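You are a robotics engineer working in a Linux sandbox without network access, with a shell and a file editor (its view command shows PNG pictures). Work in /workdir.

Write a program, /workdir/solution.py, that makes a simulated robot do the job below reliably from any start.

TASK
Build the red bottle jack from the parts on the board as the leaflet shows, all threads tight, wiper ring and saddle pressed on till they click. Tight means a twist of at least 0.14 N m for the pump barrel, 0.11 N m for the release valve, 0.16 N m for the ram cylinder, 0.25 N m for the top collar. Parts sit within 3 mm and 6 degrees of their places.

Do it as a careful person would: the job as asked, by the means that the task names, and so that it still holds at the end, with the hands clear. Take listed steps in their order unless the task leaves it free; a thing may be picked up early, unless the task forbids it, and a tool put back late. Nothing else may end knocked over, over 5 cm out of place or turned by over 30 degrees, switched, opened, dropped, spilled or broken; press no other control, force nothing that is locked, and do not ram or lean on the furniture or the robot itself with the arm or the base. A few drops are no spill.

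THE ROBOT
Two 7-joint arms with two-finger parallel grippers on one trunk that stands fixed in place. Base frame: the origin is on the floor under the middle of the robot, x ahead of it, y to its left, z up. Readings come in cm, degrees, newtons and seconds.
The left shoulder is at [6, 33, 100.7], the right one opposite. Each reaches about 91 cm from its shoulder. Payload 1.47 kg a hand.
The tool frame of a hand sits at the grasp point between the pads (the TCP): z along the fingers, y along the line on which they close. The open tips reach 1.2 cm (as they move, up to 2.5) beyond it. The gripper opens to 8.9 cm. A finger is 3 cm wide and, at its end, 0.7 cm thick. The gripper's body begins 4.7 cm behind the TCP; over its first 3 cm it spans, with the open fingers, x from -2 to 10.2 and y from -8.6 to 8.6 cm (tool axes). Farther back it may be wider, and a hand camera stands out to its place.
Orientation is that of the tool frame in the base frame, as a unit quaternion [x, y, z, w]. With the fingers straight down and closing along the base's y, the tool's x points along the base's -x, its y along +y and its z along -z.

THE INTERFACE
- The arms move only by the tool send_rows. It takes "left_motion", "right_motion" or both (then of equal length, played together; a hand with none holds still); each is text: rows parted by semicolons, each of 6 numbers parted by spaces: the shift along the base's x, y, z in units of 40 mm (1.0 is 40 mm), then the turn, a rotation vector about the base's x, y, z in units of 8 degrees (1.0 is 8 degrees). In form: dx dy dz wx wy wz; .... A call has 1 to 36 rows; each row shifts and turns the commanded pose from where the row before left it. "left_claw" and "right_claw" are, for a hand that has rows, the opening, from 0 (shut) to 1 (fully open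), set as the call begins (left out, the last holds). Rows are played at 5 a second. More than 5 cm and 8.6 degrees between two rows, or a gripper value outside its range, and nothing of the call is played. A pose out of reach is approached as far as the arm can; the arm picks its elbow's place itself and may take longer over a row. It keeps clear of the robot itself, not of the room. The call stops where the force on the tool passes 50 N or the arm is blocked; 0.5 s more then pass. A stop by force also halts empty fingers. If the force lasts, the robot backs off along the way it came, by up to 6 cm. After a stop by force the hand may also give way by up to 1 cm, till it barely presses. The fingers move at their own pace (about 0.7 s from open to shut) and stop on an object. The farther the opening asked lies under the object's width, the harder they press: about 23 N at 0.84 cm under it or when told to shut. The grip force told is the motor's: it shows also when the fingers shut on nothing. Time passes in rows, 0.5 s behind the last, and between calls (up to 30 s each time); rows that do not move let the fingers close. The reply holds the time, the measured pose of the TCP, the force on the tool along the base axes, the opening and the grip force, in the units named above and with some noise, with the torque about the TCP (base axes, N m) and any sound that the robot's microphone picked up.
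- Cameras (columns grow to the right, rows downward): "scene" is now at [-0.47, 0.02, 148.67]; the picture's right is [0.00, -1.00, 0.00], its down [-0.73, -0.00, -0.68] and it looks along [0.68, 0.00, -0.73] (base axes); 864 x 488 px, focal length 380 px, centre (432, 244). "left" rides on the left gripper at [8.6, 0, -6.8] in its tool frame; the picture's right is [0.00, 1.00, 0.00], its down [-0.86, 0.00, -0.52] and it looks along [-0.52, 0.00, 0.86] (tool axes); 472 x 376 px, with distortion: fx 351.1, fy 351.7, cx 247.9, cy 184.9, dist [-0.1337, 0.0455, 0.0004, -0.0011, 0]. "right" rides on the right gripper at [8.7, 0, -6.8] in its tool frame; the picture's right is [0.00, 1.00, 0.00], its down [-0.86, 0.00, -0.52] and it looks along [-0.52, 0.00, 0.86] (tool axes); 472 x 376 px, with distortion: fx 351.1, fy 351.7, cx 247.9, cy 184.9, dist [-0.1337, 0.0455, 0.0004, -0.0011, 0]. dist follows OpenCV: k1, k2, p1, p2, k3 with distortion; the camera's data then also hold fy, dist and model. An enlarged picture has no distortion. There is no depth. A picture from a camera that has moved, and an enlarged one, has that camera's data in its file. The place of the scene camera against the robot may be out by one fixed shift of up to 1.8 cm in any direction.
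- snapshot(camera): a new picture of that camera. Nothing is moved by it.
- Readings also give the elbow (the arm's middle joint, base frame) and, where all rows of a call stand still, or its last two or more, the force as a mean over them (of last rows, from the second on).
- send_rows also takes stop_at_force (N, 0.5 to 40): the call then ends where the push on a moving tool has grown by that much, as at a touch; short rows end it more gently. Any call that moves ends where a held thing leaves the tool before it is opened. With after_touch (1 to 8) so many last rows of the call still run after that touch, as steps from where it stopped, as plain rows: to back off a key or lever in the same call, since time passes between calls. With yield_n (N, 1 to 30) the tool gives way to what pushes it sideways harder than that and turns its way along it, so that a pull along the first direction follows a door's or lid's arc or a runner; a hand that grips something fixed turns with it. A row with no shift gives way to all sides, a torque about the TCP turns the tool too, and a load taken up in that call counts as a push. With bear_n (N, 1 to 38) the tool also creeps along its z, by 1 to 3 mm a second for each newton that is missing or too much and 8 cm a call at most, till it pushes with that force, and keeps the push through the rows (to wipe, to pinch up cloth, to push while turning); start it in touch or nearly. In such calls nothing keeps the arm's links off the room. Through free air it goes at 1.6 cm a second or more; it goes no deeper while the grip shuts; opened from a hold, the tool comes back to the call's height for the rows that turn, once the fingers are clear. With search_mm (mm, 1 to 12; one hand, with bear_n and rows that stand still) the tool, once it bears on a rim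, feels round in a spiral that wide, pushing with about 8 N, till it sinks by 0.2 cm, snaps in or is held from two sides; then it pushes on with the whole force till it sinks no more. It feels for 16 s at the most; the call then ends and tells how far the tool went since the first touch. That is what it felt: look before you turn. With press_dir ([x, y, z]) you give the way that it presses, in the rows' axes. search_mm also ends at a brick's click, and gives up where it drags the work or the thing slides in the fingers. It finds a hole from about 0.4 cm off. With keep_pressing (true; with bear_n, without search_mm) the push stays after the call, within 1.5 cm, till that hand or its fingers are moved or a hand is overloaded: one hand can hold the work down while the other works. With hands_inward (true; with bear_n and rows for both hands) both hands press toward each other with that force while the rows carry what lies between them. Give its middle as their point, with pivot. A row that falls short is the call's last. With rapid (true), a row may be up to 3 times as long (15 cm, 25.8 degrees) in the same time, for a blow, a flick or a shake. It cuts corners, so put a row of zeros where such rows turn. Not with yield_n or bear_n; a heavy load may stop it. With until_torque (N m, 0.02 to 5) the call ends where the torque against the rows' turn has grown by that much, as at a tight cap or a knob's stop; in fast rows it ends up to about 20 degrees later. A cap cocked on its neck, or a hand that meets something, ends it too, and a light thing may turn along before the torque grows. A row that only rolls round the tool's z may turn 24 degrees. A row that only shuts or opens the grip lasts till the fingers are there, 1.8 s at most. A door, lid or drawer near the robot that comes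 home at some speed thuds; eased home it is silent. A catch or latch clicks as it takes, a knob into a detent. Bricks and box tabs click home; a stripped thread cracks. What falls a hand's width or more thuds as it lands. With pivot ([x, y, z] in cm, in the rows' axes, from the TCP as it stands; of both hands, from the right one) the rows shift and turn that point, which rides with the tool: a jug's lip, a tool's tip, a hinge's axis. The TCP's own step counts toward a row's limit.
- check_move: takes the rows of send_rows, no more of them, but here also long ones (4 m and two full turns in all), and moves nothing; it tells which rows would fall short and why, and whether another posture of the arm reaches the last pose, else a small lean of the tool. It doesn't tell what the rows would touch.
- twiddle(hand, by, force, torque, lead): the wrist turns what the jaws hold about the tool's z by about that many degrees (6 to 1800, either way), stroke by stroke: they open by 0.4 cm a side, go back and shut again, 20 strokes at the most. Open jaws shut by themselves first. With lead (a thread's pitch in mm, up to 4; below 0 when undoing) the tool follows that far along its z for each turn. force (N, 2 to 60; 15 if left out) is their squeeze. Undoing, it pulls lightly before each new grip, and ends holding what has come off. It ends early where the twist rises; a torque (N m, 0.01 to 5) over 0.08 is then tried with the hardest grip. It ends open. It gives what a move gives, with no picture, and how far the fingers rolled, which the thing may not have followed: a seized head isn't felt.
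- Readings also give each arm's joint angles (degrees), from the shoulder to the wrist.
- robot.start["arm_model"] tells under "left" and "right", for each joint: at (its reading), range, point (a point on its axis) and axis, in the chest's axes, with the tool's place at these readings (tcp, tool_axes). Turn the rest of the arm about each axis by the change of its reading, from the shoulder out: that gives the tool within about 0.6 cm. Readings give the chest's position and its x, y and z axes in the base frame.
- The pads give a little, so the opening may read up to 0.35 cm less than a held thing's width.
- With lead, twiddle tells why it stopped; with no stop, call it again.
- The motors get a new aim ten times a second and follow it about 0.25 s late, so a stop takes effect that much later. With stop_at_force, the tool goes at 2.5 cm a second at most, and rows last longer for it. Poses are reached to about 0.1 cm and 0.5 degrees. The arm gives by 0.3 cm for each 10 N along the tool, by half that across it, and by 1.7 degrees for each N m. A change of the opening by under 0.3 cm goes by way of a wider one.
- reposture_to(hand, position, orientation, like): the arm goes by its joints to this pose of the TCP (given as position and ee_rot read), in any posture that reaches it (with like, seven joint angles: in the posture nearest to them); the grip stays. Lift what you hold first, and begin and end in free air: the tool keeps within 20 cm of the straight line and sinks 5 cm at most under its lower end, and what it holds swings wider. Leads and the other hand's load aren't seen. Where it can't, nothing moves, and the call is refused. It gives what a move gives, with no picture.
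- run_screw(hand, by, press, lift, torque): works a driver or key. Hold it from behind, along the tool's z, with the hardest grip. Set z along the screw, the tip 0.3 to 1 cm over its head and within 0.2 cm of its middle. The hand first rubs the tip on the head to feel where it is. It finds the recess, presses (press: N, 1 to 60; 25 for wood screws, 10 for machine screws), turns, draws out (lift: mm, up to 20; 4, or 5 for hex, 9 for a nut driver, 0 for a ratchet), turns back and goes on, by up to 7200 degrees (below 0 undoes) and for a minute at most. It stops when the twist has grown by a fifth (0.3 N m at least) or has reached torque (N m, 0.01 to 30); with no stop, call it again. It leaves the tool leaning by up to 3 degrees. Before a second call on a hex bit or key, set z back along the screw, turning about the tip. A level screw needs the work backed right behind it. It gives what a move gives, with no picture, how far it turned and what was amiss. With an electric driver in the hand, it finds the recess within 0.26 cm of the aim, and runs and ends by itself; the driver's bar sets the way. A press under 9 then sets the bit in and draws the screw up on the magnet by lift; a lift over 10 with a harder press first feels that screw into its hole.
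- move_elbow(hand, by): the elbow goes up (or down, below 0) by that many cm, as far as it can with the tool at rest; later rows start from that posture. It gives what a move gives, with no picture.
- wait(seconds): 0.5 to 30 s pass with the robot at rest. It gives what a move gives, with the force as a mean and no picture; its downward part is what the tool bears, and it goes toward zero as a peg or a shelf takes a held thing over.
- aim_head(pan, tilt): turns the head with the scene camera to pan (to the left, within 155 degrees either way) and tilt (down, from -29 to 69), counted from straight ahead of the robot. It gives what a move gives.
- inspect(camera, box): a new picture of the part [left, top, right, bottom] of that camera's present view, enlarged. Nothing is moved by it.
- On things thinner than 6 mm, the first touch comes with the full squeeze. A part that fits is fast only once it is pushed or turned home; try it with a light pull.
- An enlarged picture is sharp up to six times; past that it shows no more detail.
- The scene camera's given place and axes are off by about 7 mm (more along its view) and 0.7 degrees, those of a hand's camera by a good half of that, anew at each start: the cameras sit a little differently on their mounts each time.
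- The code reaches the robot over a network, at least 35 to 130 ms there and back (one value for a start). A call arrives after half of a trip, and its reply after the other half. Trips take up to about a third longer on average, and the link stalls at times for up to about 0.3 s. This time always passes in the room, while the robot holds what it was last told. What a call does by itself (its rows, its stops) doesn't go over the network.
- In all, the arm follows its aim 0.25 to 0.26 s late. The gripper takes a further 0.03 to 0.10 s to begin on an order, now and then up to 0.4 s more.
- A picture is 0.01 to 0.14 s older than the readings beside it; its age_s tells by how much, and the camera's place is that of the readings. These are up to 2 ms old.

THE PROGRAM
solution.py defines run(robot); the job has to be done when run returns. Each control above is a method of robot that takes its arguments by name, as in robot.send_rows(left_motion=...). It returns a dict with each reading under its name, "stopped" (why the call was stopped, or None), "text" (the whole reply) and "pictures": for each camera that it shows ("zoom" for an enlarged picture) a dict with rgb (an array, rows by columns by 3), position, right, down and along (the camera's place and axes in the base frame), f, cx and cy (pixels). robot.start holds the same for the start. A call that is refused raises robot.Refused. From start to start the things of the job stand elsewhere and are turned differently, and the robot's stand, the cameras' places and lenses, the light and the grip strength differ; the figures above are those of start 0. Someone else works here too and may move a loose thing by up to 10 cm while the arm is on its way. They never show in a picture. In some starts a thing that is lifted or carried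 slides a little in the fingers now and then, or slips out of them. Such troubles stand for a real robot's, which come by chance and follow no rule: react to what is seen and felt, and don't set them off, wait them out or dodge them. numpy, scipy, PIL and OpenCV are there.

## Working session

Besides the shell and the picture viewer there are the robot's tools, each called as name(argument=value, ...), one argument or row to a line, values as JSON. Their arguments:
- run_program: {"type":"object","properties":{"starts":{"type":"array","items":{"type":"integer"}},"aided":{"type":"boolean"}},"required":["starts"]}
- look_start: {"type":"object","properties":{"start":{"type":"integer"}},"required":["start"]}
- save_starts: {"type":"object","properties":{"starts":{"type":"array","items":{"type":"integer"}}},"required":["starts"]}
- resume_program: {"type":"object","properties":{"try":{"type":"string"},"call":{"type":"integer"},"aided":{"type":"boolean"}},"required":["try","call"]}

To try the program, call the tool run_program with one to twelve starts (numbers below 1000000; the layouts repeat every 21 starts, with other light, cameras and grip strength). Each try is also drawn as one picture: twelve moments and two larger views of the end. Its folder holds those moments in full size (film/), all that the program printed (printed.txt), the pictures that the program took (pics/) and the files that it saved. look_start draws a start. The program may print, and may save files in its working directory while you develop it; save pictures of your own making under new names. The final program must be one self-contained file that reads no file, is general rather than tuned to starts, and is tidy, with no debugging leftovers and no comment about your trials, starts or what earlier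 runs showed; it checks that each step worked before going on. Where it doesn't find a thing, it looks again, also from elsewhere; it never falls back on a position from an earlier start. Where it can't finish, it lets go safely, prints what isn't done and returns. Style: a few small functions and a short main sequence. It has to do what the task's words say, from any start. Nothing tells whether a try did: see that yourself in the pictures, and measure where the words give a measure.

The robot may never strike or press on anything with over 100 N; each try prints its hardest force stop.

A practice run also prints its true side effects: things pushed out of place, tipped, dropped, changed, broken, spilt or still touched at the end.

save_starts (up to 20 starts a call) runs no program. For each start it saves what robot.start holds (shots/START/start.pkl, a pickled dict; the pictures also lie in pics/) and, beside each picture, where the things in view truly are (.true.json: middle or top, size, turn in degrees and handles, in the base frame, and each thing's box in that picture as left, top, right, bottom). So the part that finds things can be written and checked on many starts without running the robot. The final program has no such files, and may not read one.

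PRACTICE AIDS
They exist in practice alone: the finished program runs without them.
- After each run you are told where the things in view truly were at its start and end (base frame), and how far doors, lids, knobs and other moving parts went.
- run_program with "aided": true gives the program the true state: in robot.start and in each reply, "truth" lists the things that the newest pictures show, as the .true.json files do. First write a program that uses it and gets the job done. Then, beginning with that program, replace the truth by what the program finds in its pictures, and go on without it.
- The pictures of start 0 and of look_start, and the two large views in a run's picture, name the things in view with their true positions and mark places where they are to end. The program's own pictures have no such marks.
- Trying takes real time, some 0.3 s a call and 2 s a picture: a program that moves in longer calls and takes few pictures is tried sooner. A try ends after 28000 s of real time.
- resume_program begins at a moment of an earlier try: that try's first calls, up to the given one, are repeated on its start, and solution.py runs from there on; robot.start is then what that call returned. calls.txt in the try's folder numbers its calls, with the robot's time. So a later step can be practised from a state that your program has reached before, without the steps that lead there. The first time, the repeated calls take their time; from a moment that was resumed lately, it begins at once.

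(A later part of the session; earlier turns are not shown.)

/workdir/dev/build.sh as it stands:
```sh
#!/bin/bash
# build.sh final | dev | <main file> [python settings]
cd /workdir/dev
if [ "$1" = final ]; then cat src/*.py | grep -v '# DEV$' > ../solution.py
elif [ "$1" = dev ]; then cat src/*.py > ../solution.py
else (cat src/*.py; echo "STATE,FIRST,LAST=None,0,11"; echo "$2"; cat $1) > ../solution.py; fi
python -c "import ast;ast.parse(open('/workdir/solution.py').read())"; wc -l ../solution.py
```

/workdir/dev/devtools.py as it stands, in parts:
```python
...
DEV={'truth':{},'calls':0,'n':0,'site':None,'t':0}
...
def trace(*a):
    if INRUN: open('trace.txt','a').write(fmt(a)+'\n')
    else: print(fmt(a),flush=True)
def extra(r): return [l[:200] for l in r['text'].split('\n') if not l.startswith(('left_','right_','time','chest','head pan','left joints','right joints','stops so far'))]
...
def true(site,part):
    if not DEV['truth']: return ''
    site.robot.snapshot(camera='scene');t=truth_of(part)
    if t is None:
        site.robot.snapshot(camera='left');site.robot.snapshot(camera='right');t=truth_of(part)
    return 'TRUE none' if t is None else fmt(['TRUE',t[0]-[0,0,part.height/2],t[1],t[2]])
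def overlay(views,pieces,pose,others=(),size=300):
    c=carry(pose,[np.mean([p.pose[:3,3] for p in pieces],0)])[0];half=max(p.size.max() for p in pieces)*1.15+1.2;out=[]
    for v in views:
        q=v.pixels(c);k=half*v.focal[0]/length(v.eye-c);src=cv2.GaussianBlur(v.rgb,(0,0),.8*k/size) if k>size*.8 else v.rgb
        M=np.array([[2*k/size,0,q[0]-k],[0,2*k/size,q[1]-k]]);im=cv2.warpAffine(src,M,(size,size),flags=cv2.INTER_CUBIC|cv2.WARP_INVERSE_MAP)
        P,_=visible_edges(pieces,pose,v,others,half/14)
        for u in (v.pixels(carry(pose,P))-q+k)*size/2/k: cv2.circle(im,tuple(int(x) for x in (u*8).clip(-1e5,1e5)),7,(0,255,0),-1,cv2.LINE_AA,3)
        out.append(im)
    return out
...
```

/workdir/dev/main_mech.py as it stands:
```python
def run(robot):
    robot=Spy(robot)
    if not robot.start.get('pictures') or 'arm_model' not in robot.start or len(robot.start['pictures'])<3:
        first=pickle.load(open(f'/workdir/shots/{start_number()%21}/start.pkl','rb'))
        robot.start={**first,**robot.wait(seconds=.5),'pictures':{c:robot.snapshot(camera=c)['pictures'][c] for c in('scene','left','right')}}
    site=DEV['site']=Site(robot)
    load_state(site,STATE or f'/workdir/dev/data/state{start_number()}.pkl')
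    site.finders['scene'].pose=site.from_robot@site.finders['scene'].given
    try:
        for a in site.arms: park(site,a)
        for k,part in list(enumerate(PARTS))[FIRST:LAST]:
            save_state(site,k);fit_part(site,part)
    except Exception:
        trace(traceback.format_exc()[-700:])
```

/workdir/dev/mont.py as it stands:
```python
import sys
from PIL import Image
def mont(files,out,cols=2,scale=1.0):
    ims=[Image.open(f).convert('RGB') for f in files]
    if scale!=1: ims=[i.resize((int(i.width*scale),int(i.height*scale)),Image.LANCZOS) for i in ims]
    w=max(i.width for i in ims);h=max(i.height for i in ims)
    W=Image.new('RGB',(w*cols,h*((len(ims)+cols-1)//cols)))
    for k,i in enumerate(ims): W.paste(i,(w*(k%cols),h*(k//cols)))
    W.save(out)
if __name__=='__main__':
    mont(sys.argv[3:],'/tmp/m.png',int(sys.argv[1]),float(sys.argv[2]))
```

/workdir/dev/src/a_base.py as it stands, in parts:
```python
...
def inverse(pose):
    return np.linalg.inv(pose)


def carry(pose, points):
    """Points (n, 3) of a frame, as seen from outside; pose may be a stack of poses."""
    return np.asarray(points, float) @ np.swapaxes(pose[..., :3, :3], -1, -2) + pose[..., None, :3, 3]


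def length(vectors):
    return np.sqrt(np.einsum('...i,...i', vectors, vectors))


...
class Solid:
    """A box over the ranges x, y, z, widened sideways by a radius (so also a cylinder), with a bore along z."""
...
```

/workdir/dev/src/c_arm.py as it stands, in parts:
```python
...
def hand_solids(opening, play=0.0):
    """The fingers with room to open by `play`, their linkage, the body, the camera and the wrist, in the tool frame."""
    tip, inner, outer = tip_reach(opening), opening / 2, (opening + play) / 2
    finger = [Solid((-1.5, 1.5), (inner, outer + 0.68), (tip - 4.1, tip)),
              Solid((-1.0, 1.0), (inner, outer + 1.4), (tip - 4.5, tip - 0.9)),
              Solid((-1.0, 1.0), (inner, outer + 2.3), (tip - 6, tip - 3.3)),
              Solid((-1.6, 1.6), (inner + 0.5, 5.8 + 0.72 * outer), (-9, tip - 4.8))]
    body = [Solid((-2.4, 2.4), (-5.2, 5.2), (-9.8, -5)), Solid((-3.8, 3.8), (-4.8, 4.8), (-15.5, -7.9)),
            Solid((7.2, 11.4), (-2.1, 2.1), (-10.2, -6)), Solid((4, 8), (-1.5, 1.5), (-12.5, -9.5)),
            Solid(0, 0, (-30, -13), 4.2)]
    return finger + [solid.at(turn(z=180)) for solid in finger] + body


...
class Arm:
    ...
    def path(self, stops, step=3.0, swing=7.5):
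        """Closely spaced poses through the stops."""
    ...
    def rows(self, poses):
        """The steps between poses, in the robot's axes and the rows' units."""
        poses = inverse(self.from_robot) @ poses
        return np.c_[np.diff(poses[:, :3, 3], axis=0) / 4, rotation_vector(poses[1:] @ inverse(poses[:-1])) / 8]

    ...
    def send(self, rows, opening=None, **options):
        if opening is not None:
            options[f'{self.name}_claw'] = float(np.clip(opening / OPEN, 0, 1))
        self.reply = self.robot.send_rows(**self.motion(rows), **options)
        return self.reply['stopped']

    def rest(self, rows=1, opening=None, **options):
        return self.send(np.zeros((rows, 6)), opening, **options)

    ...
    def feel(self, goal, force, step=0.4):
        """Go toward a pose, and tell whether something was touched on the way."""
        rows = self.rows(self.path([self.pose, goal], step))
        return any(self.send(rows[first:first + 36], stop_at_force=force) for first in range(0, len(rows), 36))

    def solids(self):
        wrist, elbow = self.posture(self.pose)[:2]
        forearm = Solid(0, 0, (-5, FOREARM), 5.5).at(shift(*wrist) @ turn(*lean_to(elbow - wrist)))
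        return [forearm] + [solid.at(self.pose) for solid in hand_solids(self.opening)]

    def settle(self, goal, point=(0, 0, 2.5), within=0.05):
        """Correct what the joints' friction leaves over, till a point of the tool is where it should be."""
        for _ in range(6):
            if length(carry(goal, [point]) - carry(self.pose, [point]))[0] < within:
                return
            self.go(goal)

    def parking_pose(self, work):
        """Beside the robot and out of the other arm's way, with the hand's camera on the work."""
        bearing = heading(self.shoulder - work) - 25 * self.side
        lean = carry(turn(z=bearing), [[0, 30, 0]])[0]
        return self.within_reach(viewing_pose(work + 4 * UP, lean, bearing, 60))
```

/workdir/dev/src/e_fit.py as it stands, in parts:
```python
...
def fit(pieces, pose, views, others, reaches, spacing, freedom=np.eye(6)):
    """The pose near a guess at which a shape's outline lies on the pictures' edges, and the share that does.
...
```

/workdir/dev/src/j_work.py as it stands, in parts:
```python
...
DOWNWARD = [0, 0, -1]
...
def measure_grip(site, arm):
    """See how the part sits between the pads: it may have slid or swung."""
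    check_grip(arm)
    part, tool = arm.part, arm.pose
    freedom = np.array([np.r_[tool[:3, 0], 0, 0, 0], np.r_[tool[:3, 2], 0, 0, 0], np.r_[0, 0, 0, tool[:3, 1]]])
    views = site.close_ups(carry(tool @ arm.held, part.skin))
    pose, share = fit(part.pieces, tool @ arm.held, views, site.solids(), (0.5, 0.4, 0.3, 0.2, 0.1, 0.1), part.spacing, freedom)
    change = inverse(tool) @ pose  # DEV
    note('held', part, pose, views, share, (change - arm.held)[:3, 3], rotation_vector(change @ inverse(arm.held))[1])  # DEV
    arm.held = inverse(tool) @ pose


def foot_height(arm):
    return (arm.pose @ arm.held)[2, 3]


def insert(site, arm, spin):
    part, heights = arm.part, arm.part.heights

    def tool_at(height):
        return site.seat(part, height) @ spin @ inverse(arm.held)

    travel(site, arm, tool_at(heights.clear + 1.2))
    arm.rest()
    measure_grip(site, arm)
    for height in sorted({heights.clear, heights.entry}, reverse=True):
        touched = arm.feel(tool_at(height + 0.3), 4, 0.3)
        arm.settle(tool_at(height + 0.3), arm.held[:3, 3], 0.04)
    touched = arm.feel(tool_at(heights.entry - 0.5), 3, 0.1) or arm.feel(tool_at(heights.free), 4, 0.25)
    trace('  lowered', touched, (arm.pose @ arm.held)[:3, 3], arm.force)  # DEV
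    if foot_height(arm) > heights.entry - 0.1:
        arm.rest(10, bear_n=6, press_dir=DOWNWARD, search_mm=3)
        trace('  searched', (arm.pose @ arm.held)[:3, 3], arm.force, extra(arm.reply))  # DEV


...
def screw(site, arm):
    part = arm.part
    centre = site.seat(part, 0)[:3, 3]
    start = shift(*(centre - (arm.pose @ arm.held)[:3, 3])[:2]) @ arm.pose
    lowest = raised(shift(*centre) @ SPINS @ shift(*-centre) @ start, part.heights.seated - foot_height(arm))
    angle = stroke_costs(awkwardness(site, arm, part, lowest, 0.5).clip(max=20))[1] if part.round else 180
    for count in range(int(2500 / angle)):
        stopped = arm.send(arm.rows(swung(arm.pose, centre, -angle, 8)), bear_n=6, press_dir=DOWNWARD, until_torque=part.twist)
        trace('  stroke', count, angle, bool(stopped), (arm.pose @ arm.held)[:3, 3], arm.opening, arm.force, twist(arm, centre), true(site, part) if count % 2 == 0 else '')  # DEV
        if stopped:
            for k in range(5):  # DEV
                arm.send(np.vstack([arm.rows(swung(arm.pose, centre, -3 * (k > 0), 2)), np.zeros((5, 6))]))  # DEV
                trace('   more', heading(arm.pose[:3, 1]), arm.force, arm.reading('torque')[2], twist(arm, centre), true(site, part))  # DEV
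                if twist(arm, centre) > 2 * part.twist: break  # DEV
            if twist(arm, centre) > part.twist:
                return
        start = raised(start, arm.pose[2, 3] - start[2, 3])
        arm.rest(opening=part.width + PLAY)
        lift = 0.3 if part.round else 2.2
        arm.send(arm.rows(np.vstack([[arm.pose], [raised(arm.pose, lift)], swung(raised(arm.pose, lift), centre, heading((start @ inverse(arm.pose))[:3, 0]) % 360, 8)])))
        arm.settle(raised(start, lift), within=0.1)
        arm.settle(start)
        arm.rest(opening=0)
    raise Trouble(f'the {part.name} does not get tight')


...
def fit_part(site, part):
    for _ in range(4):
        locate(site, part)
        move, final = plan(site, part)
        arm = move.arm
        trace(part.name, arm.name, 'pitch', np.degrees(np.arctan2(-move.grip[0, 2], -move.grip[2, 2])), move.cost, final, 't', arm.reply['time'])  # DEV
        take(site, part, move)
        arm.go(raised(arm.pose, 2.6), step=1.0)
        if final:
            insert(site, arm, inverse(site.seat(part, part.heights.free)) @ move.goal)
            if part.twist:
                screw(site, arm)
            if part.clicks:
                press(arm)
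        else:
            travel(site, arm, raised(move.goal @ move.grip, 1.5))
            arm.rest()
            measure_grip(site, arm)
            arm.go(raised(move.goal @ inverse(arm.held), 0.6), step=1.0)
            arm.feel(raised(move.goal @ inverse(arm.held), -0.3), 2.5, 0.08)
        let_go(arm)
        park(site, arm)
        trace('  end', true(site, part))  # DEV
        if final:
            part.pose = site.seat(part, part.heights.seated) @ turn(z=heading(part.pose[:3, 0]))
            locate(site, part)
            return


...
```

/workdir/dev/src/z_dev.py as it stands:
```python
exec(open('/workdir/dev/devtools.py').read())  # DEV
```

```bash
cd /workdir/runs; cut -c1-220 012_start11/trace.txt; grep -v "^  File\|^ Trace" 012_start20/trace.txt | cut -c1-220; tail -2 012_start11/log.txt; cd ../dev; python mont.py 2 0.85 ../runs/012_start11/ov/*.jpg
```

```text
STATE 0 call 8 t 22.3
 #1 locate slr 1.14 -1.37 tilt 0.0 ERR [0.02 0. 0.03] 0
check valve left pitch -0.0 2.8 True t 11.3
 #2 take slr 0.6 [-0.07 -0.01 0. ] tilt 0.0 ERR [-0.06 -0.01 0.03] 0
 shut 1.53 [ 0.8 -0.1 0. ]
 #3 held slr 0.49 [-0.13 0. -0.08] -9.81 tilt 10.05 ERR [0.04 0.02 0.12] 0
 lowered False [-0.01 -5.3 3.15] [-2.5 0.1 -1.1]
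 end TRUE [ 0.1 -5.2 0.8] 0 31.0
 #4 locate slr 0.33 0.84 tilt 0.0 ERR [-0.03 0.02 0.04] 0
STATE 1 call 51 t 62.2
 #5 locate slr 1.13 -1.39 tilt 0.0 ERR [-0.01 0.08 0.01] 0
pump barrel right pitch 10.0 2.62 True t 22.3
 #6 take slr 0.66 [ 0.04 -0.02 0. ] tilt 0.0 ERR [0.03 0.05 0.01] 0
 shut 2.08 [0. 0.8 0.8]
 #7 held slr 0.65 [0.01 0. 0.06] 0.6 tilt 0.84 ERR [ 0.08 -0.01 -0.11] 1
 lowered True [-0.05 -5.23 3.2 ] [-0.1 -0.1 -0.9]
Traceback (most recent call last): File "solution.py", line 1193, in run save_state(site,k);fit_part(site,part) ~~~~~~~~^^^^^^^^^^^ File "solution.py", line 1153, in fit_part screw(site, arm) ~~~~~^^^^^^^^^^^ File "solut
STATE 0 call 8 t 22.5
 #1 locate slr 1.16 -0.01 tilt 0.0 ERR [-0.03 -0.08 -0.01] 0
check valve right pitch -10.0 2.89 True t 22.5
 #2 take slr 0.61 [0.01 0. 0. ] tilt 0.0 ERR [-0.02 -0.07 -0.01] 0
 shut 1.49 [ 0.3 0.1 -0.3]
 #3 held slr 0.54 [ 0.18 -0. 0.09] 4.21 tilt 4.44 ERR [ 0.05 -0.05 -0.03] 0
 lowered False [ 0.04 -5.2 3.1 ] [ 1. -0.9 -0.6]
 end TRUE [ 0. -5.2 0.8] 0 103.0
 #4 locate slr -0.25 0.57 tilt 0.0 ERR [-0.2 0.09 -0.23] 0
STATE 1 call 45 t 61.4
 #5 locate slr 1.24 -0.06 tilt 0.0 ERR [-0.02 -0.06 -0.06] 0
pump barrel left pitch -20.0 3.39 True t 11.5
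 #6 take slr 0.67 [0.01 0.03 0. ] tilt 0.0 ERR [-0. -0.04 -0.06] 0
 shut 2.05 [-0.5 0.5 0. ]
 #7 held slr 0.58 [0.02 0. 0.03] 0.72 tilt 0.68 ERR [ 0.07 0.03 -0.03] 0
 lowered True [ 0.07 -5.22 3.19] [-0.4 0. -0.3]
Traceback (most recent call last): File "solution.py", line 1193, in run save_state(site,k);fit_part(site,part) ~~~~~~~~^^^^^^^^^^^ File "solution.py", line 1153, in fit_part screw(site, arm) ~~~~~^^^^^^^^^^^ File "solut
75 t90.2 send_rows {'right_motion': '3r', 'stop_at_force': 4} [[55.89, -6.21, 96.03], [-0.2, 1.1, -1.1], [0.0, -0.05, 0.03], 2.08, [-29.3, 28.6, 70.5, 103.7, -38.3, 62.2, -126.1]] []
76 t91.9 send_rows {'right_motion': '8r', 'stop_at_force': 3} [[55.87, -6.23, 95.55], [-0.1, -0.1, -0.9], [0.0, 0.04, -0.01], 2.08, [-29.1, 28.9, 70.2, 104.1, -38.6, 61.6, -125.8]] ["stopped in row 6 (right hand): the force on the tool changed by as much as was asked; the commanded pose now lies on the row's line, as far along as the tool got"]
```

View /tmp/m.png

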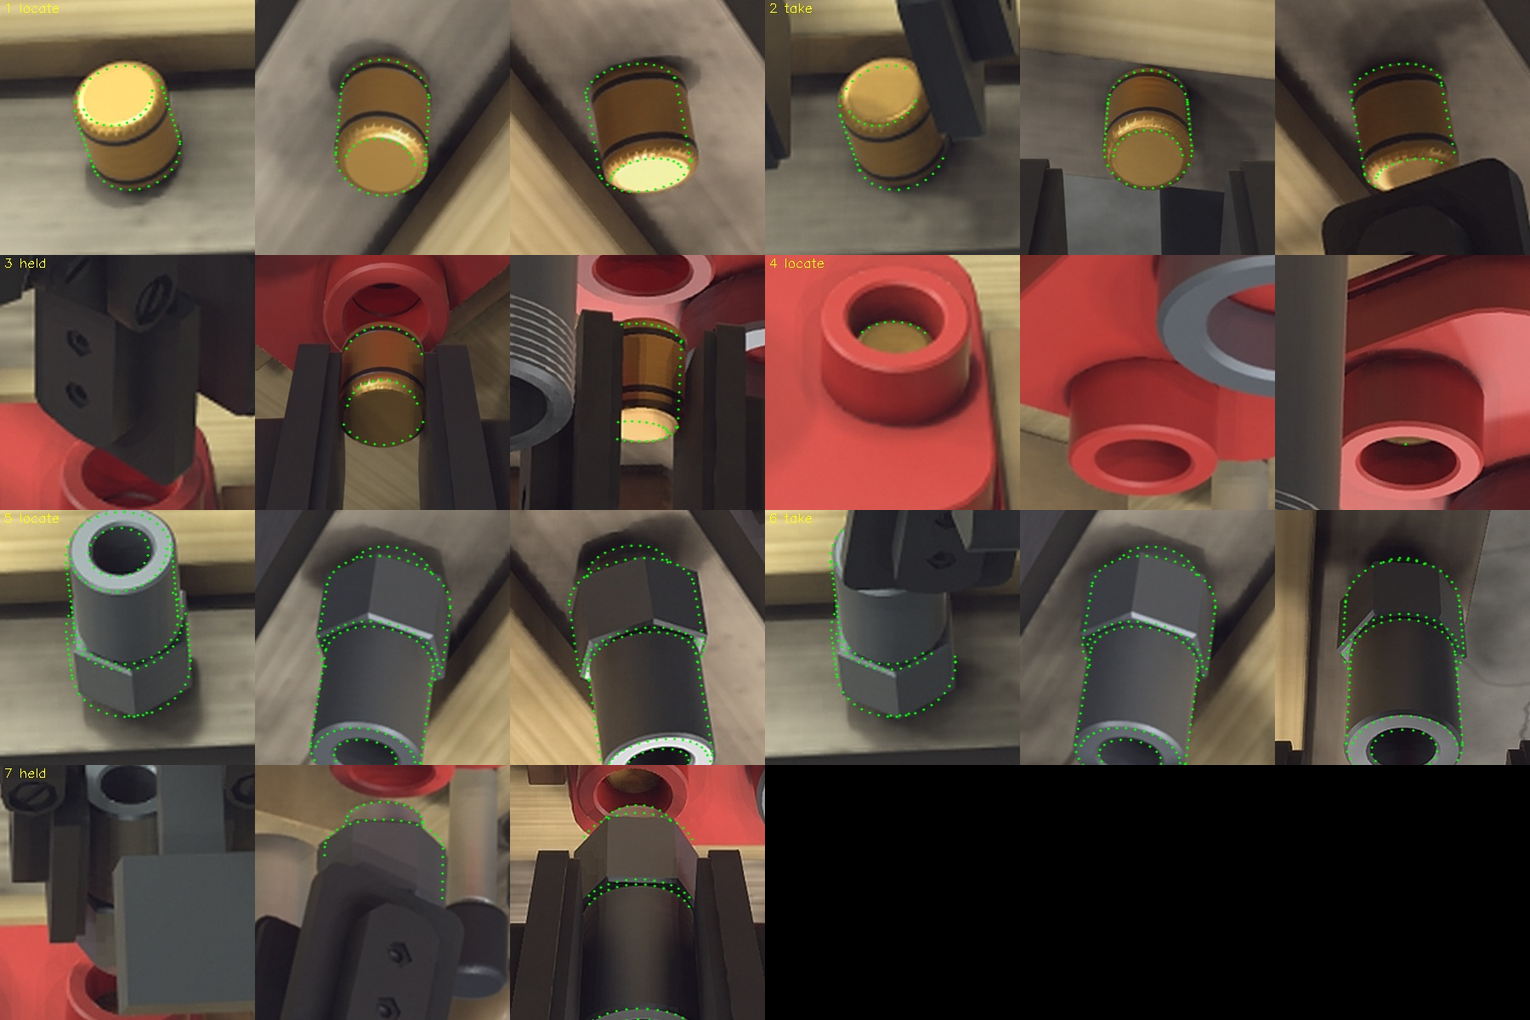

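```bash
cd /workdir/dev; sed -i 's/clip(max=20))\[1\] if part.round/clip(max=20))[1][0] if part.round/' src/j_work.py
python - <<'E'
s=open('src/j_work.py').read()
s=s.replace('''    change = inverse(tool) @ pose  # DEV''','''    slid, slid_share = fit(part.pieces, tool @ arm.held, views, site.solids(), (0.3, 0.2, 0.1, 0.1), part.spacing, freedom[:2])
    trace('  shares', share, slid_share)  # DEV
    if slid_share > share - 0.06:
        pose = slid
    change = inverse(tool) @ pose  # DEV''').replace("'t', arm.reply['time']","'t', DEV['t']")
open('src/j_work.py','w').write(s)
s=open('main_mech.py').read().replace("[-700:]","[-400:]");open('main_mech.py','w').write(s)
s=open('devtools.py').read().replace("half=max(p.size.max() for p in pieces)*1.15+1.2;","zs=[p.pose[2,3]+k*p.half[2] for p in pieces for k in(-1,1)];half=max(np.ptp(zs)/2,*[p.size.max() for p in pieces])*1.1+1.1;c=carry(pose,[[0,0,(max(zs)+min(zs))/2]])[0];");open('devtools.py','w').write(s)
E
./build.sh main_mech.py
```

```text
1199 ../solution.py
```

run_program(
  starts=[11,20],
  aided=true,
)

```text
start 11: the program ran to its end; ended at 593 s after 438 calls; force stops 1, the hardest at 59 N; side effects: bj cylinder is still touched; bj seal is still touched; picture: runs/013_start11/film.png
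truly, at the start (base frame, cm): check valve middle [42.0, 16.0, 86.9], turned 2.0 degrees; pump plunger middle [61.7, -10.9, 90.1], turned -23.0 degrees; tank seal middle [49.0, 19.5, 88.9], turned -90.0 degrees; oil tank middle [59.7, 26.0, 92.2], turned 81.0 degrees; ram middle [58.0, -13.8, 94.5], turned -90.0 degrees; pump barrel middle [41.6, 3.2, 88.3], turned 121.0 degrees; release valve middle [48.5, 11.2, 89.4], turned -90.0 degrees; ram cylinder middle [53.6, -15.0, 93.0], turned 16.0 degrees; top collar middle [60.6, -28.6, 88.6], turned -108.0 degrees; wiper ring middle [47.7, 3.5, 89.0], turned -90.0 degrees; saddle middle [66.4, -14.3, 87.1], turned 169.0 degrees; vice jaw middle [40.7, -43.5, 93.0], slid to 0.0 (shut 0.0, open 8.0); jack board middle [53.5, -1.0, 87.7], turned -90.0 degrees; vice screw bar middle [33.3, -43.5, 90.6], turned to 0.0 degrees (shut 0.0, open 200.0); jack base middle [57.0, -1.0, 89.1], turned -90.0 degrees
truly, at the end (base frame, cm): check valve middle [57.0, -6.3, 89.1], turned 29.0 degrees; pump plunger middle [57.0, -6.2, 93.9], turned 20.0 degrees; tank seal middle [57.5, -1.1, 93.3], turned 75.0 degrees; oil tank middle [59.8, 26.0, 92.2], turned 81.0 degrees; ram middle [58.0, -13.8, 94.5], turned -90.0 degrees; pump barrel middle [57.0, -6.2, 92.5], turned 110.0 degrees; release valve middle [57.1, 4.2, 90.3], turned -132.0 degrees; ram cylinder middle [57.0, -1.0, 95.0], turned 117.0 degrees; top collar middle [60.6, -28.6, 88.6], turned -108.0 degrees; wiper ring middle [47.7, 3.5, 89.0], turned -90.0 degrees; saddle middle [66.4, -14.3, 87.1], turned 169.0 degrees; jack base middle [57.0, -1.0, 89.1], turned -90.0 degrees; jack board middle [53.5, -1.0, 87.7], turned -90.0 degrees; sanding block middle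 [72.5, 7.5, 87.5], turned -32.0 degrees; steel base plate middle [76.0, -4.5, 86.5], turned -90.0 degrees; vice jaw middle [40.7, -43.5, 93.0], slid to 0.0 (shut 0.0, open 8.0)
truly, parts that move: vice jaw slides from 0 (shut) to 80 (open) mm: 0 at the start, 0 to 0 on the way, 0 at the end; vice screw bar turns from 0 (shut) to 200 (open) degrees: 0 at the start, 0 to 0 on the way, 0 at the end; tool drawer slides from 0 (shut) to 320 (open) mm: 0 at the start, 0 to 0 on the way, 0 at the end; rag drawer slides from 0 (shut) to 320 (open) mm: 0 at the start, 0 to 0 on the way, 0 at the end

start 20: the program ran to its end; ended at 639 s after 478 calls; force stops 1, the hardest at 59 N; side effects: bj cylinder is still touched; bj seal is still touched; picture: runs/013_start20/film.png
truly, at the start (base frame, cm): check valve middle [65.1, -17.8, 88.3], turned -171.0 degrees; pump plunger middle [51.2, -12.1, 88.7], turned 145.0 degrees; tank seal middle [59.0, 29.5, 88.9], turned -90.0 degrees; oil tank middle [72.2, 27.9, 92.2], turned -67.0 degrees; ram middle [68.0, -3.8, 94.5], turned -90.0 degrees; pump barrel middle [54.3, -0.6, 89.7], turned -25.0 degrees; release valve middle [58.5, 21.2, 89.4], turned -90.0 degrees; ram cylinder middle [72.2, 19.2, 93.0], turned -112.0 degrees; top collar middle [70.8, -10.4, 88.6], turned 85.0 degrees; wiper ring middle [57.7, 13.5, 89.0], turned -90.0 degrees; saddle middle [51.9, 28.7, 87.1], turned 131.0 degrees; vice screw bar middle [43.3, -33.5, 90.6], turned to 0.0 degrees (shut 0.0, open 200.0); vice jaw middle [50.8, -33.5, 93.0], slid to 0.0 (shut 0.0, open 8.0); jack board middle [63.5, 9.0, 87.7], turned -90.0 degrees; jack base middle [67.0, 9.0, 89.1], turned -90.0 degrees
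truly, at the end (base frame, cm): check valve middle [67.1, 3.8, 89.1], turned 102.0 degrees; pump plunger middle [67.0, 3.8, 93.9], turned 47.0 degrees; tank seal middle [67.4, 9.0, 93.5], turned 100.0 degrees; oil tank middle [72.2, 27.9, 92.2], turned -67.0 degrees; ram middle [68.0, -3.8, 94.5], turned -90.0 degrees; pump barrel middle [67.0, 3.8, 92.5], turned 126.0 degrees; release valve middle [67.0, 14.2, 90.3], turned -73.0 degrees; ram cylinder middle [67.0, 9.0, 95.0], turned -7.0 degrees; top collar middle [70.8, -10.4, 88.6], turned 85.0 degrees; wiper ring middle [57.7, 13.5, 89.0], turned -90.0 degrees; saddle middle [51.9, 28.7, 87.1], turned 131.0 degrees; jack base middle [67.0, 9.0, 89.1], turned -90.0 degrees; jack board middle [63.5, 9.0, 87.7], turned -90.0 degrees; sanding block middle [82.5, 17.5, 87.5], turned -32.0 degrees; steel base plate middle [86.0, 5.5, 86.5], turned -90.0 degrees; vice jaw middle [50.8, -33.5, 93.0], slid to 0.0 (shut 0.0, open 8.0)
truly, parts that move: vice screw bar turns from 0 (shut) to 200 (open) degrees: 0 at the start, 0 to 0 on the way, 0 at the end; vice jaw slides from 0 (shut) to 80 (open) mm: 0 at the start, 0 to 0 on the way, 0 at the end; rag drawer slides from 0 (shut) to 320 (open) mm: 0 at the start, 0 to 0 on the way, 0 at the end; tool drawer slides from 0 (shut) to 320 (open) mm: 0 at the start, 0 to 0 on the way, 0 at the end
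```

```bash
cd /workdir/runs; cut -c1-420 013_start11/trace.txt | tail -n +10
```

```text
 #4 locate slr 0.32 0.83 tilt 0.0 ERR [ 0.03 -0.03 0.03] 0
STATE 1 call 51 t 61.6
 #5 locate slr 1.13 -1.4 tilt 0.0 ERR [-0.02 0.08 0. ] 0
pump barrel right pitch 10.0 2.62 True t 61.6
 #6 take slr 0.66 [ 0.03 -0.01 0. ] tilt 0.0 ERR [0.01 0.07 0. ] 0
 shut 2.04 [-0.6 -1. -0.5]
 shares 0.68 0.67
 #7 held slr 0.68 [-0.02 -0. 0.04] 0.0 tilt 0.23 ERR [ 0.03 0.02 -0.02] 0
 lowered True [-0.09 -5.22 3.24] [-0.8 -0.4 0. ]
 stroke 0 165 False [-0.04 -5.2 3.17] 2.03 [-3.4 -2.4 5.2] 0.03 TRUE [ 0. -5.2 3.2] 0 -56.0
 stroke 1 165 False [-0.02 -5.2 3.09] 2.07 [ 0. -0.6 5.8] 0.03 
 stroke 2 165 False [-0.12 -5.23 3.05] 1.98 [-1.6 -0.9 6. ] 0.02 TRUE [ 0. -5.2 3.1] 0 -23.0
 stroke 3 165 False [-0.03 -5.18 2.98] 2.08 [-2.7 -1.6 5.3] 0.04 
 stroke 4 165 False [-0.01 -5.21 2.89] 2.0 [-1.2 0.9 6.7] -0.01 TRUE [ 0. -5.2 2.9] 0 13.0
 stroke 5 165 False [ 0.02 -5.21 2.81] 2.08 [-0.5 0. 4.9] 0.02 
 stroke 6 165 True [ 0. -5.25 2.75] 2.01 [ 0.1 0.8 -0.7] -0.11 TRUE [ 0. -5.2 2.8] 0 120.0
 more -5.6 [-1.1 0.6 -0.1] -0.09 -0.08 TRUE [ 0. -5.2 2.8] 0 120.0
 more -8.22 [ 1.1 2.1 -0.3] 0.17 0.16 TRUE [ 0. -5.2 2.8] 0 118.0
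 more -11.25 [-3.8 0. 0.6] 0.16 0.2 TRUE [ 0. -5.2 2.8] 0 115.0
 more -13.87 [-1.9 -0.2 0.1] 0.14 0.16 TRUE [ 0. -5.2 2.8] 0 113.0
 more -17.06 [-2.9 0.6 0.7] 0.2 0.23 TRUE [ 0. -5.2 2.8] 0 110.0
 end TRUE [ 0. -5.2 2.8] 0 110.0
 #8 locate slr 0.84 2.75 tilt 0.0 ERR [ 0.01 0.03 -0.05] 0
STATE 2 call 159 t 215.3
 #9 locate slr 1.02 -0.03 tilt 0.0 ERR [ 0.04 0.03 -0.03] 0
pump plunger right pitch 10.0 2.29 True t 215.3
 #10 take slr 0.66 [-0.01 0.02 0. ] tilt 0.0 ERR [ 0.03 0.05 -0.03] 0
 shut 1.66 [-0.9 -1.4 0.5]
 shares 0.62 0.62
 #11 held slr 0.62 [ 0.02 0. -0.07] 0.0 tilt 0.32 ERR [-0.03 0.07 0.04] 1
 lowered False [ 0.08 -5.19 4.74] [-0.9 -0.3 -0.8]
 end TRUE [ 0. -5.2 3.8] 0 21.0
 #12 locate slr 0.81 3.76 tilt 0.0 ERR [ 0.04 0.04 -0.04] 0
STATE 3 call 195 t 254.5
 #13 locate slr 0.72 0.04 tilt 0.0 ERR [-0.03 0.03 0.09] 0
release valve left pitch -0.0 2.39 True t 254.5
 #14 take slr 0.63 [0.02 0.02 0. ] tilt 0.0 ERR [-0.01 0.05 0.09] 0
 shut 0.68 [-0.3 0.1 -0.4]
 shares 0.67 0.66
 #15 held slr 0.67 [-0.11 0. 0.02] 0.0 tilt 0.0 ERR [-0. -0.05 0.03] 0
 lowered True [-0.01 5.2 1.32] [ 0.4 -0.7 -0.1]
 stroke 0 180 False [0.07 5.25 1.23] 0.68 [-1.1 1. 4.7] 0.04 TRUE [0. 5.2 1.15] 0 45.0
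 stroke 1 180 False [0.12 5.25 1.14] 0.69 [-2. 1.9 4.8] 0.04 
 stroke 2 180 False [0.05 5.19 0.99] 0.66 [-0.8 3.5 6.1] 0.03 TRUE [0. 5.2 1.05] 0 45.0
 stroke 3 180 False [0.1 5.22 0.93] 0.67 [2.4 1.4 6. ] 0.05 
 stroke 4 180 False [0.09 5.22 0.83] 0.64 [-1.1 3. 5.4] 0.02 TRUE [0.1 5.2 0.85] 0 45.0
 stroke 5 180 True [0.07 5.24 0.71] 0.67 [ 0.2 -0.4 0.9] -0.11 
 more 149.33 [-0.3 1.4 0.1] -0.11 -0.11 TRUE [0. 5.2 0.85] 0 -121.0
 more 146.56 [ 0.7 -0.3 0.9] 0.08 0.08 TRUE [0. 5.2 0.85] 0 -124.0
 more 143.59 [-0.5 0.4 0.7] 0.11 0.11 TRUE [0. 5.2 0.85] 0 -127.0
 more 140.67 [-0.7 0.1 -0.3] 0.2 0.2 TRUE [0. 5.2 0.85] 0 -129.0
 more 137.65 [ 0.2 -0.3 0.4] 0.21 0.21 TRUE [0.1 5.2 0.85] 0 -132.0
 end TRUE [0.1 5.2 0.85] 0 -132.0
 #16 locate slr 0.84 0.84 tilt 0.0 ERR [-0.04 0.09 -0.01] 0
STATE 4 call 296 t 395.5
 #17 locate slr 1.15 -0.03 tilt 0.0 ERR [ 0.05 0.05 -0.03] 0
ram cylinder right pitch -0.0 1.98 True t 395.5
 #18 take slr 0.71 [ 0.02 -0.03 0. ] tilt 0.0 ERR [ 0.07 0.02 -0.03] 0
 shut 2.9 [0.1 0.2 0.4]
 shares 0.73 0.73
 #19 held slr 0.73 [ 0.01 -0. -0.12] -0.0 tilt 0.11 ERR [-0.03 0.01 0.08] 0
 lowered True [0.04 0.07 3.13] [ 0.1 0.4 -3.7]
 stroke 0 210 False [ 0.06 -0.04 2.44] 2.88 [0.8 2. 1.7] 0.04 TRUE [0. 0. 2.4] 0 -76.0
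 stroke 1 210 False [ 0.01 -0.05 2.31] 2.88 [-1.7 0. 6. ] 0.03 
 stroke 2 210 False [ 0.05 -0.01 2.24] 2.89 [-1.7 -1.7 4.9] 0.03 TRUE [0. 0. 2.2] 0 -135.0
 stroke 3 210 False [ 0.05 -0.02 2.13] 2.87 [-2.4 -1.7 6.7] 0.03 
 stroke 4 210 False [0.03 0.02 1.98] 2.91 [-2.2 -0.8 6.3] 0.04 TRUE [0. 0. 2.] 0 165.0
 stroke 5 210 True [0.05 0.05 1.97] 2.9 [-0.6 0.2 0.7] -0.2 
 more -5.59 [-0.3 -0.4 0.3] -0.15 -0.15 TRUE [0. 0. 2.] 0 129.0
 more -8.19 [-0.6 -1.3 0.3] 0.22 0.22 TRUE [0. 0. 2.] 0 127.0
 more -11.12 [-0.3 0. -0.4] 0.22 0.22 TRUE [0. 0. 2.] 0 124.0
 more -13.97 [-0.5 0.1 0.7] 0.3 0.3 TRUE [0. 0. 2.] 0 121.0
 more -17.25 [-0.1 0.8 0.2] 0.3 0.3 TRUE [0. 0. 2.] 0 118.0
 end TRUE [0. 0. 2.] 0 118.0
 #20 locate slr 0.71 1.99 tilt 0.0 ERR [ 0.01 0.04 -0.01] 0
STATE 5 call 406 t 555.4
 #21 locate slr 1.21 1.23 tilt 0.0 ERR [0.05 0.03 0.03] 0
tank seal left pitch -40.0 4.28 True t 555.4
 #22 take slr 0.68 [-0.05 -0.05 0. ] tilt 0.0 ERR [ 0.01 -0.02 0.03] 0
 shut 5.53 [-0.4 0.4 0. ]
 shares 0.58 0.72
 #23 held slr 0.58 [ 0.03 -0. 0.01] -0.0 tilt 0.16 ERR [ 0.02 0.04 -0.02] 0
~~~~~~~^^^^^^^^^^^^^^^^^^^^^^^^^^^^^^^^^^^^^^^^^^^^^^^ File "solution.py", line 425, in follow raise Trouble(f'the {self.name} arm did not get there ({stopped or "out of reach"})') <run_path>.Trouble: the left arm did not get there (stopped in row 1 (left hand): the force on the tool passed its limit at 59 N (the readings are from after the stop); the commanded pose is now the measured one) 
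```

```bash
cd /workdir/runs; tail -6 013_start11/log.txt | cut -c1-260; grep -A22 "^release" 013_start20/trace.txt | cut -c1-150 | grep -v "#"; grep "more\|stroke 0" 013_start20/trace.txt | cut -c1-100; cd ../dev; ls ../runs/013_start11/film | tail -3; python mont.py 2 0.9 $(ls ../runs/013_start11/pics/*.png | tail -3) $(ls ../runs/013_start11/film/* | tail -3)
```

```text
433 t583.6 send_rows {'left_motion': '1r'} [[57.06, -0.65, 103.25], [0.1, -0.4, -0.3], [0.0, 0.03, 0.0], 5.53, [-133.9, -25.2, 145.4, 85.1, 55.0, 80.9, -103.6]] []
434 t584.4 send_rows {'left_motion': '1r'} [[57.13, -0.75, 103.12], [0.2, -0.2, -0.3], [-0.01, 0.01, 0.0], 5.53, [-133.9, -25.5, 145.4, 84.8, 55.1, 81.0, -103.6]] []
435 t585.2 send_rows {'left_motion': '1r'} [[57.13, -0.72, 103.25], [-0.3, -0.6, -0.9], [-0.02, 0.01, 0.02], 5.53, [-133.8, -25.3, 145.3, 84.9, 55.0, 80.9, -104.2]] []
436 t591.5 send_rows {'left_motion': '34r', 'stop_at_force': 4} [[57.14, -0.73, 95.45], [-0.5, -0.5, 0.3], [-0.02, -0.01, 0.02], 5.53, [-133.6, -28.7, 146.8, 92.1, 58.7, 74.0, -111.8]] ["stopped in row 29 (left hand): the force on the tool changed by as much a
437 t592.2 send_rows {'left_motion': '1r'} [[57.26, -0.79, 95.45], [-11.5, 3.9, 29.9], [0.16, -0.53, 0.15], 5.53, [-133.1, -28.8, 146.3, 92.5, 59.7, 73.3, -113.2]] []
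438 t593.2 send_rows {'left_motion': '1r'} [[57.49, -0.69, 95.33], [-2.1, 1.6, 0.5], [-0.09, -0.11, 0.0], 5.53, [-131.9, -28.8, 144.7, 93.2, 61.0, 73.0, -114.1]] ['stopped in row 1 (left hand): the force on the tool passed its limit at 59 N (the readings are f
release valve left pitch -10.0 3.15 True t 303.8
 shut 0.69 [0.6 0.5 0.5]
 shares 0.66 0.67
 lowered True [0.01 5.2 1.22] [ 0.7 -0.6 0.4]
 stroke 0 180 False [0.04 5.18 1.13] 0.69 [-0.5 -0.2 5.1] 0.02 TRUE [0. 5.2 1.15] 0 104.0
 stroke 1 180 False [0.04 5.14 1.04] 0.66 [-2.4 1. 7.6] 0.03 
 stroke 2 180 False [0.03 5.21 0.94] 0.68 [-4. 0.6 9.2] 0.01 TRUE [0. 5.2 1.05] 0 105.0
 stroke 3 180 False [0.07 5.12 0.86] 0.69 [-1.8 1. 6.8] 0.05 
 stroke 4 180 False [0.04 5.11 0.75] 0.65 [-2.1 1. 6.2] 0.01 TRUE [0. 5.2 0.85] 0 104.0
 stroke 5 180 True [0.03 5.2 0.67] 0.68 [ 0.5 0. -0.4] -0.08 
 more -150.78 [-1.6 0.4 0.3] -0.07 -0.07 TRUE [0. 5.2 0.85] 0 -61.0
 more -153.63 [-0.1 0.2 -0.4] 0.13 0.13 TRUE [0. 5.2 0.85] 0 -64.0
 more -156.21 [0.9 0.2 0. ] 0.14 0.14 TRUE [0. 5.2 0.85] 0 -66.0
 more -159.38 [-1.9 2.8 0. ] 0.17 0.17 TRUE [0. 5.2 0.85] 0 -69.0
 more -162.25 [0.2 0.3 0.2] 0.19 0.19 TRUE [0. 5.2 0.85] 0 -72.0
 end TRUE [0. 5.2 0.85] 0 -72.0
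STATE 4 call 331 t 442.1
ram cylinder left pitch -10.0 2.32 True t 442.1
 stroke 0 105 False [-0.01 -5.28 3.14] 2.06 [0.7 0.3 3.9] 0.03 TRUE [ 0. -5.2 3.2] 0 20.0
 more -134.41 [-0.5 0.3 0. ] -0.09 -0.09 TRUE [ 0.1 -5.2 2.8] 0 136.0
 more -136.93 [-0.2 -0.5 1. ] 0.14 0.14 TRUE [ 0.1 -5.2 2.8] 0 134.0
 more -139.91 [-0.2 0.2 -1. ] 0.23 0.23 TRUE [ 0.1 -5.2 2.8] 0 131.0
 more -142.63 [ 0.1 -0.4 0. ] 0.21 0.21 TRUE [ 0.1 -5.2 2.8] 0 129.0
 more -145.76 [-1.7 0.7 0.6] 0.16 0.17 TRUE [ 0.1 -5.2 2.8] 0 126.0
 stroke 0 180 False [0.04 5.18 1.13] 0.69 [-0.5 -0.2 5.1] 0.02 TRUE [0. 5.2 1.15] 0 104.0
 more -150.78 [-1.6 0.4 0.3] -0.07 -0.07 TRUE [0. 5.2 0.85] 0 -61.0
 more -153.63 [-0.1 0.2 -0.4] 0.13 0.13 TRUE [0. 5.2 0.85] 0 -64.0
 more -156.21 [0.9 0.2 0. ] 0.14 0.14 TRUE [0. 5.2 0.85] 0 -66.0
 more -159.38 [-1.9 2.8 0. ] 0.17 0.17 TRUE [0. 5.2 0.85] 0 -69.0
 more -162.25 [0.2 0.3 0.2] 0.19 0.19 TRUE [0. 5.2 0.85] 0 -72.0
 stroke 0 165 False [ 0.08 -0.04 2.4 ] 2.9 [0.9 1.1 2.2] 0.07 TRUE [0. 0. 2.4] 0 -177.0
 more -100.85 [-0.1 -0.4 -0.4] -0.19 -0.19 TRUE [0. 0. 2.] 0 4.0
 more -103.29 [-0.7 -0.4 -0.1] 0.23 0.23 TRUE [0. 0. 2.] 0 2.0
 more -106.29 [ 0. -0.5 -0.2] 0.22 0.22 TRUE [0. 0. 2.] 0 -1.0
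 more -109.1 [ 0. -0.3 0.4] 0.3 0.3 TRUE [0. 0. 2.] 0 -4.0
 more -112.01 [0.7 0. 0.8] 0.25 0.25 TRUE [0. 0. 2.] 0 -6.0
09_517s.png
10_543s.png
11_593s.png
```

View /tmp/m.png

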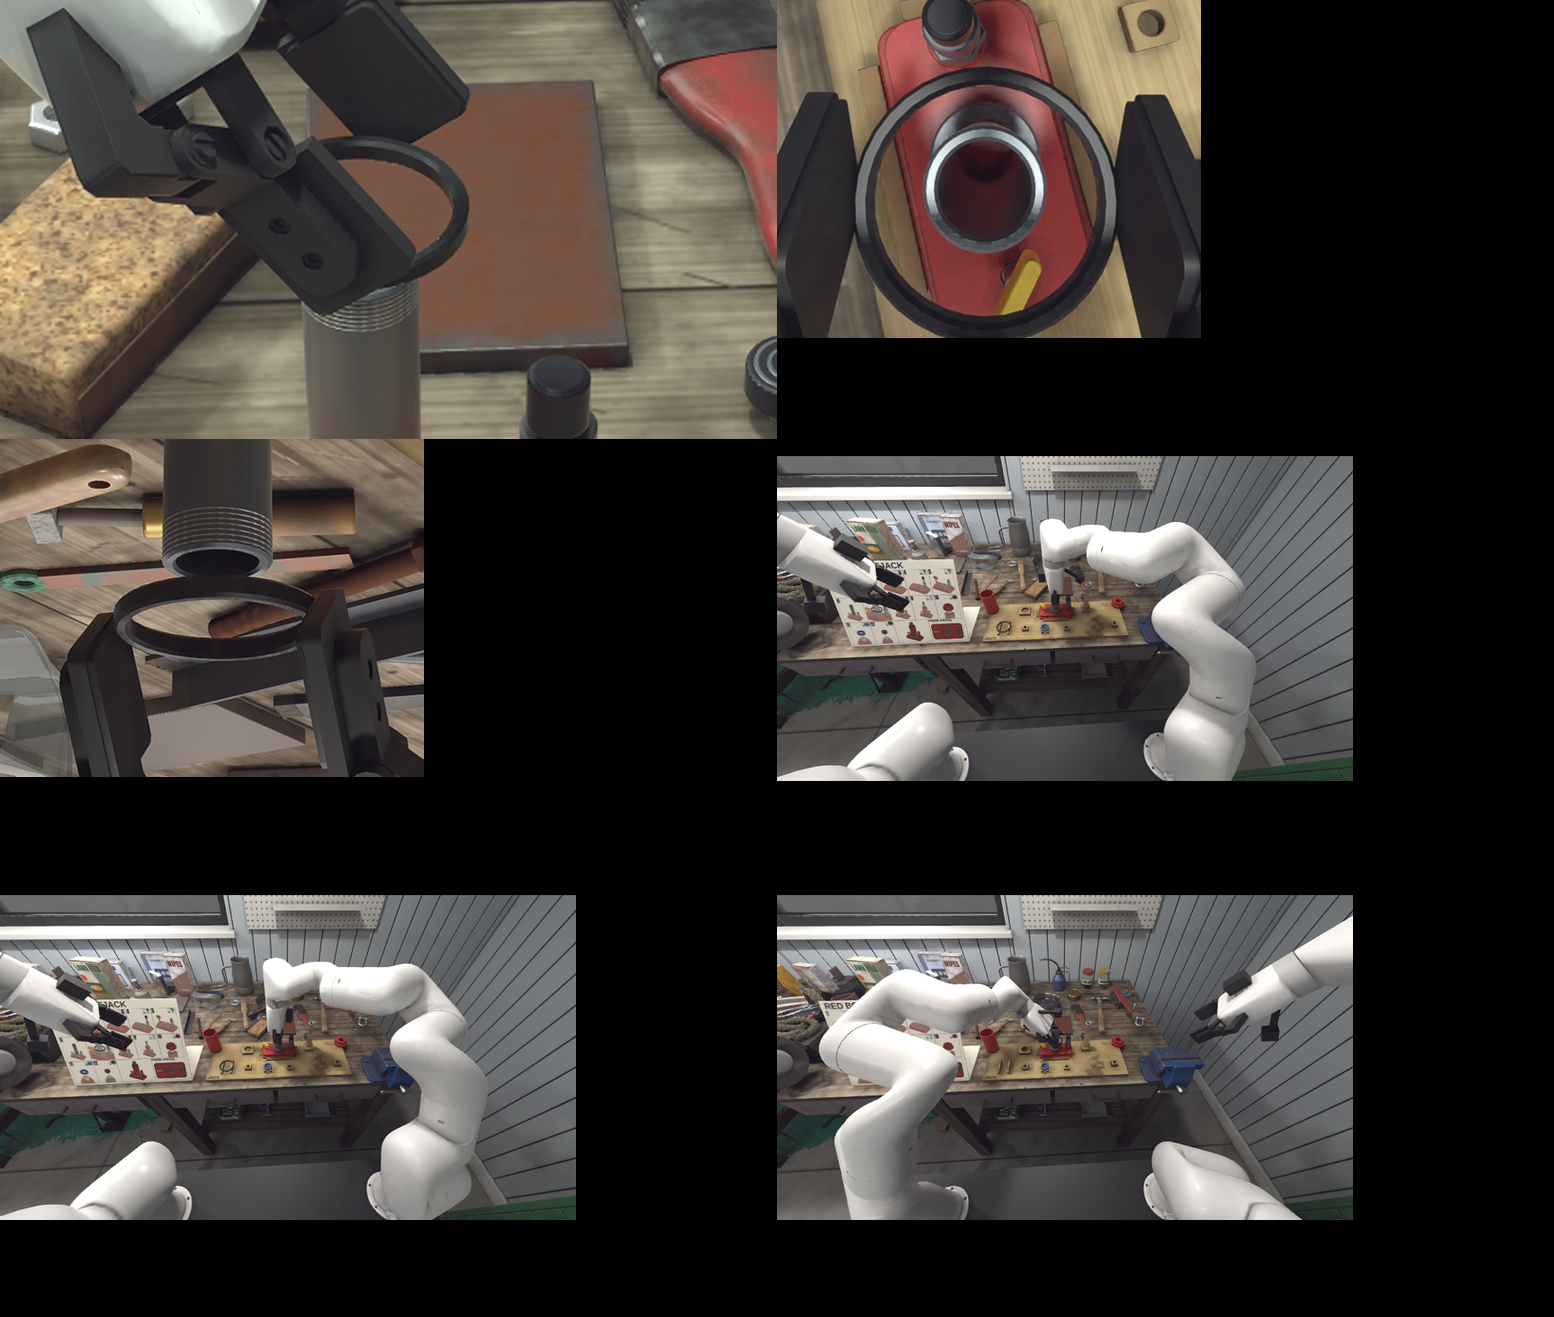

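```bash
cd /workdir/dev; python - <<'E'
s=open('src/c_arm.py').read()
s=s.replace('''(-9, tip - 4.8))]
''','''(-9, tip - 4.8)),
              Solid((1.0, 2.7), (-4.2, 4.2), (-6.3, -4.6))]
''')
a=s.index('    def settle');b=s.index('    def parking_pose')
s=s[:a]+'''    def settle(self, goal, point=(0, 0, 2.5), within=0.06):
        """Correct what the joints' friction leaves over at a point of the tool; tell whether something was touched."""
        for gain in (1, 0.8, 0.6, 0.6, 0.6, 0.6):
            if length(carry(goal, [point]) - carry(self.pose, [point]))[0] < within:
                break
            if self.send(gain * self.rows(self.path([self.pose, goal], 0.3)), stop_at_force=6):
                return True
        return False

'''+s[b:]
open('src/c_arm.py','w').write(s)
s=open('src/j_work.py').read()
s=s.replace('''        touched = arm.feel(tool_at(height + 0.3), 4, 0.3)
        arm.settle(tool_at(height + 0.3), arm.held[:3, 3], 0.04)
    touched = arm.feel(tool_at(heights.entry - 0.5), 3, 0.1) or arm.feel(tool_at(heights.free), 4, 0.25)
    trace('  lowered', touched, (arm.pose @ arm.held)[:3, 3], arm.force)  # DEV
    if foot_height(arm) > heights.entry - 0.1:
        arm.rest(10, bear_n=6, press_dir=DOWNWARD, search_mm=3)
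        trace('  searched', (arm.pose @ arm.held)[:3, 3], arm.force, extra(arm.reply))  # DEV
''','''        touched = arm.feel(tool_at(height + 0.3), 4, 0.3) or arm.settle(tool_at(height + 0.3), arm.held[:3, 3], 0.05)
        touched = touched or arm.feel(tool_at(height - 0.5), 3, 0.1)
        trace('  entered', touched, (arm.pose @ arm.held)[:3, 3], arm.force)  # DEV
        if foot_height(arm) > height - 0.1:
            arm.rest(10, bear_n=6, press_dir=DOWNWARD, search_mm=3)
            trace('  searched', (arm.pose @ arm.held)[:3, 3], arm.force, extra(arm.reply))  # DEV
    touched = arm.feel(tool_at(heights.free), 6, 0.25)
    trace('  lowered', touched, (arm.pose @ arm.held)[:3, 3], arm.force, true(site, part))  # DEV
    if touched and not part.twist and not part.clicks:
        arm.rest(10, bear_n=8, press_dir=DOWNWARD)
        trace('  pushed', (arm.pose @ arm.held)[:3, 3], arm.force, true(site, part))  # DEV
''')
open('src/j_work.py','w').write(s)
E
grep STATE ../runs/013_start20/trace.txt | tail -1; tail -1 ../runs/013_start11/calls.txt; ./build.sh main_mech.py "STATE=f'/workdir/runs/013_start{start_number()}/state5.pkl';FIRST=5"
```

```text
STATE 5 call 443 t 600.4
438 593.2 s send_rows
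1206 ../solution.py
```

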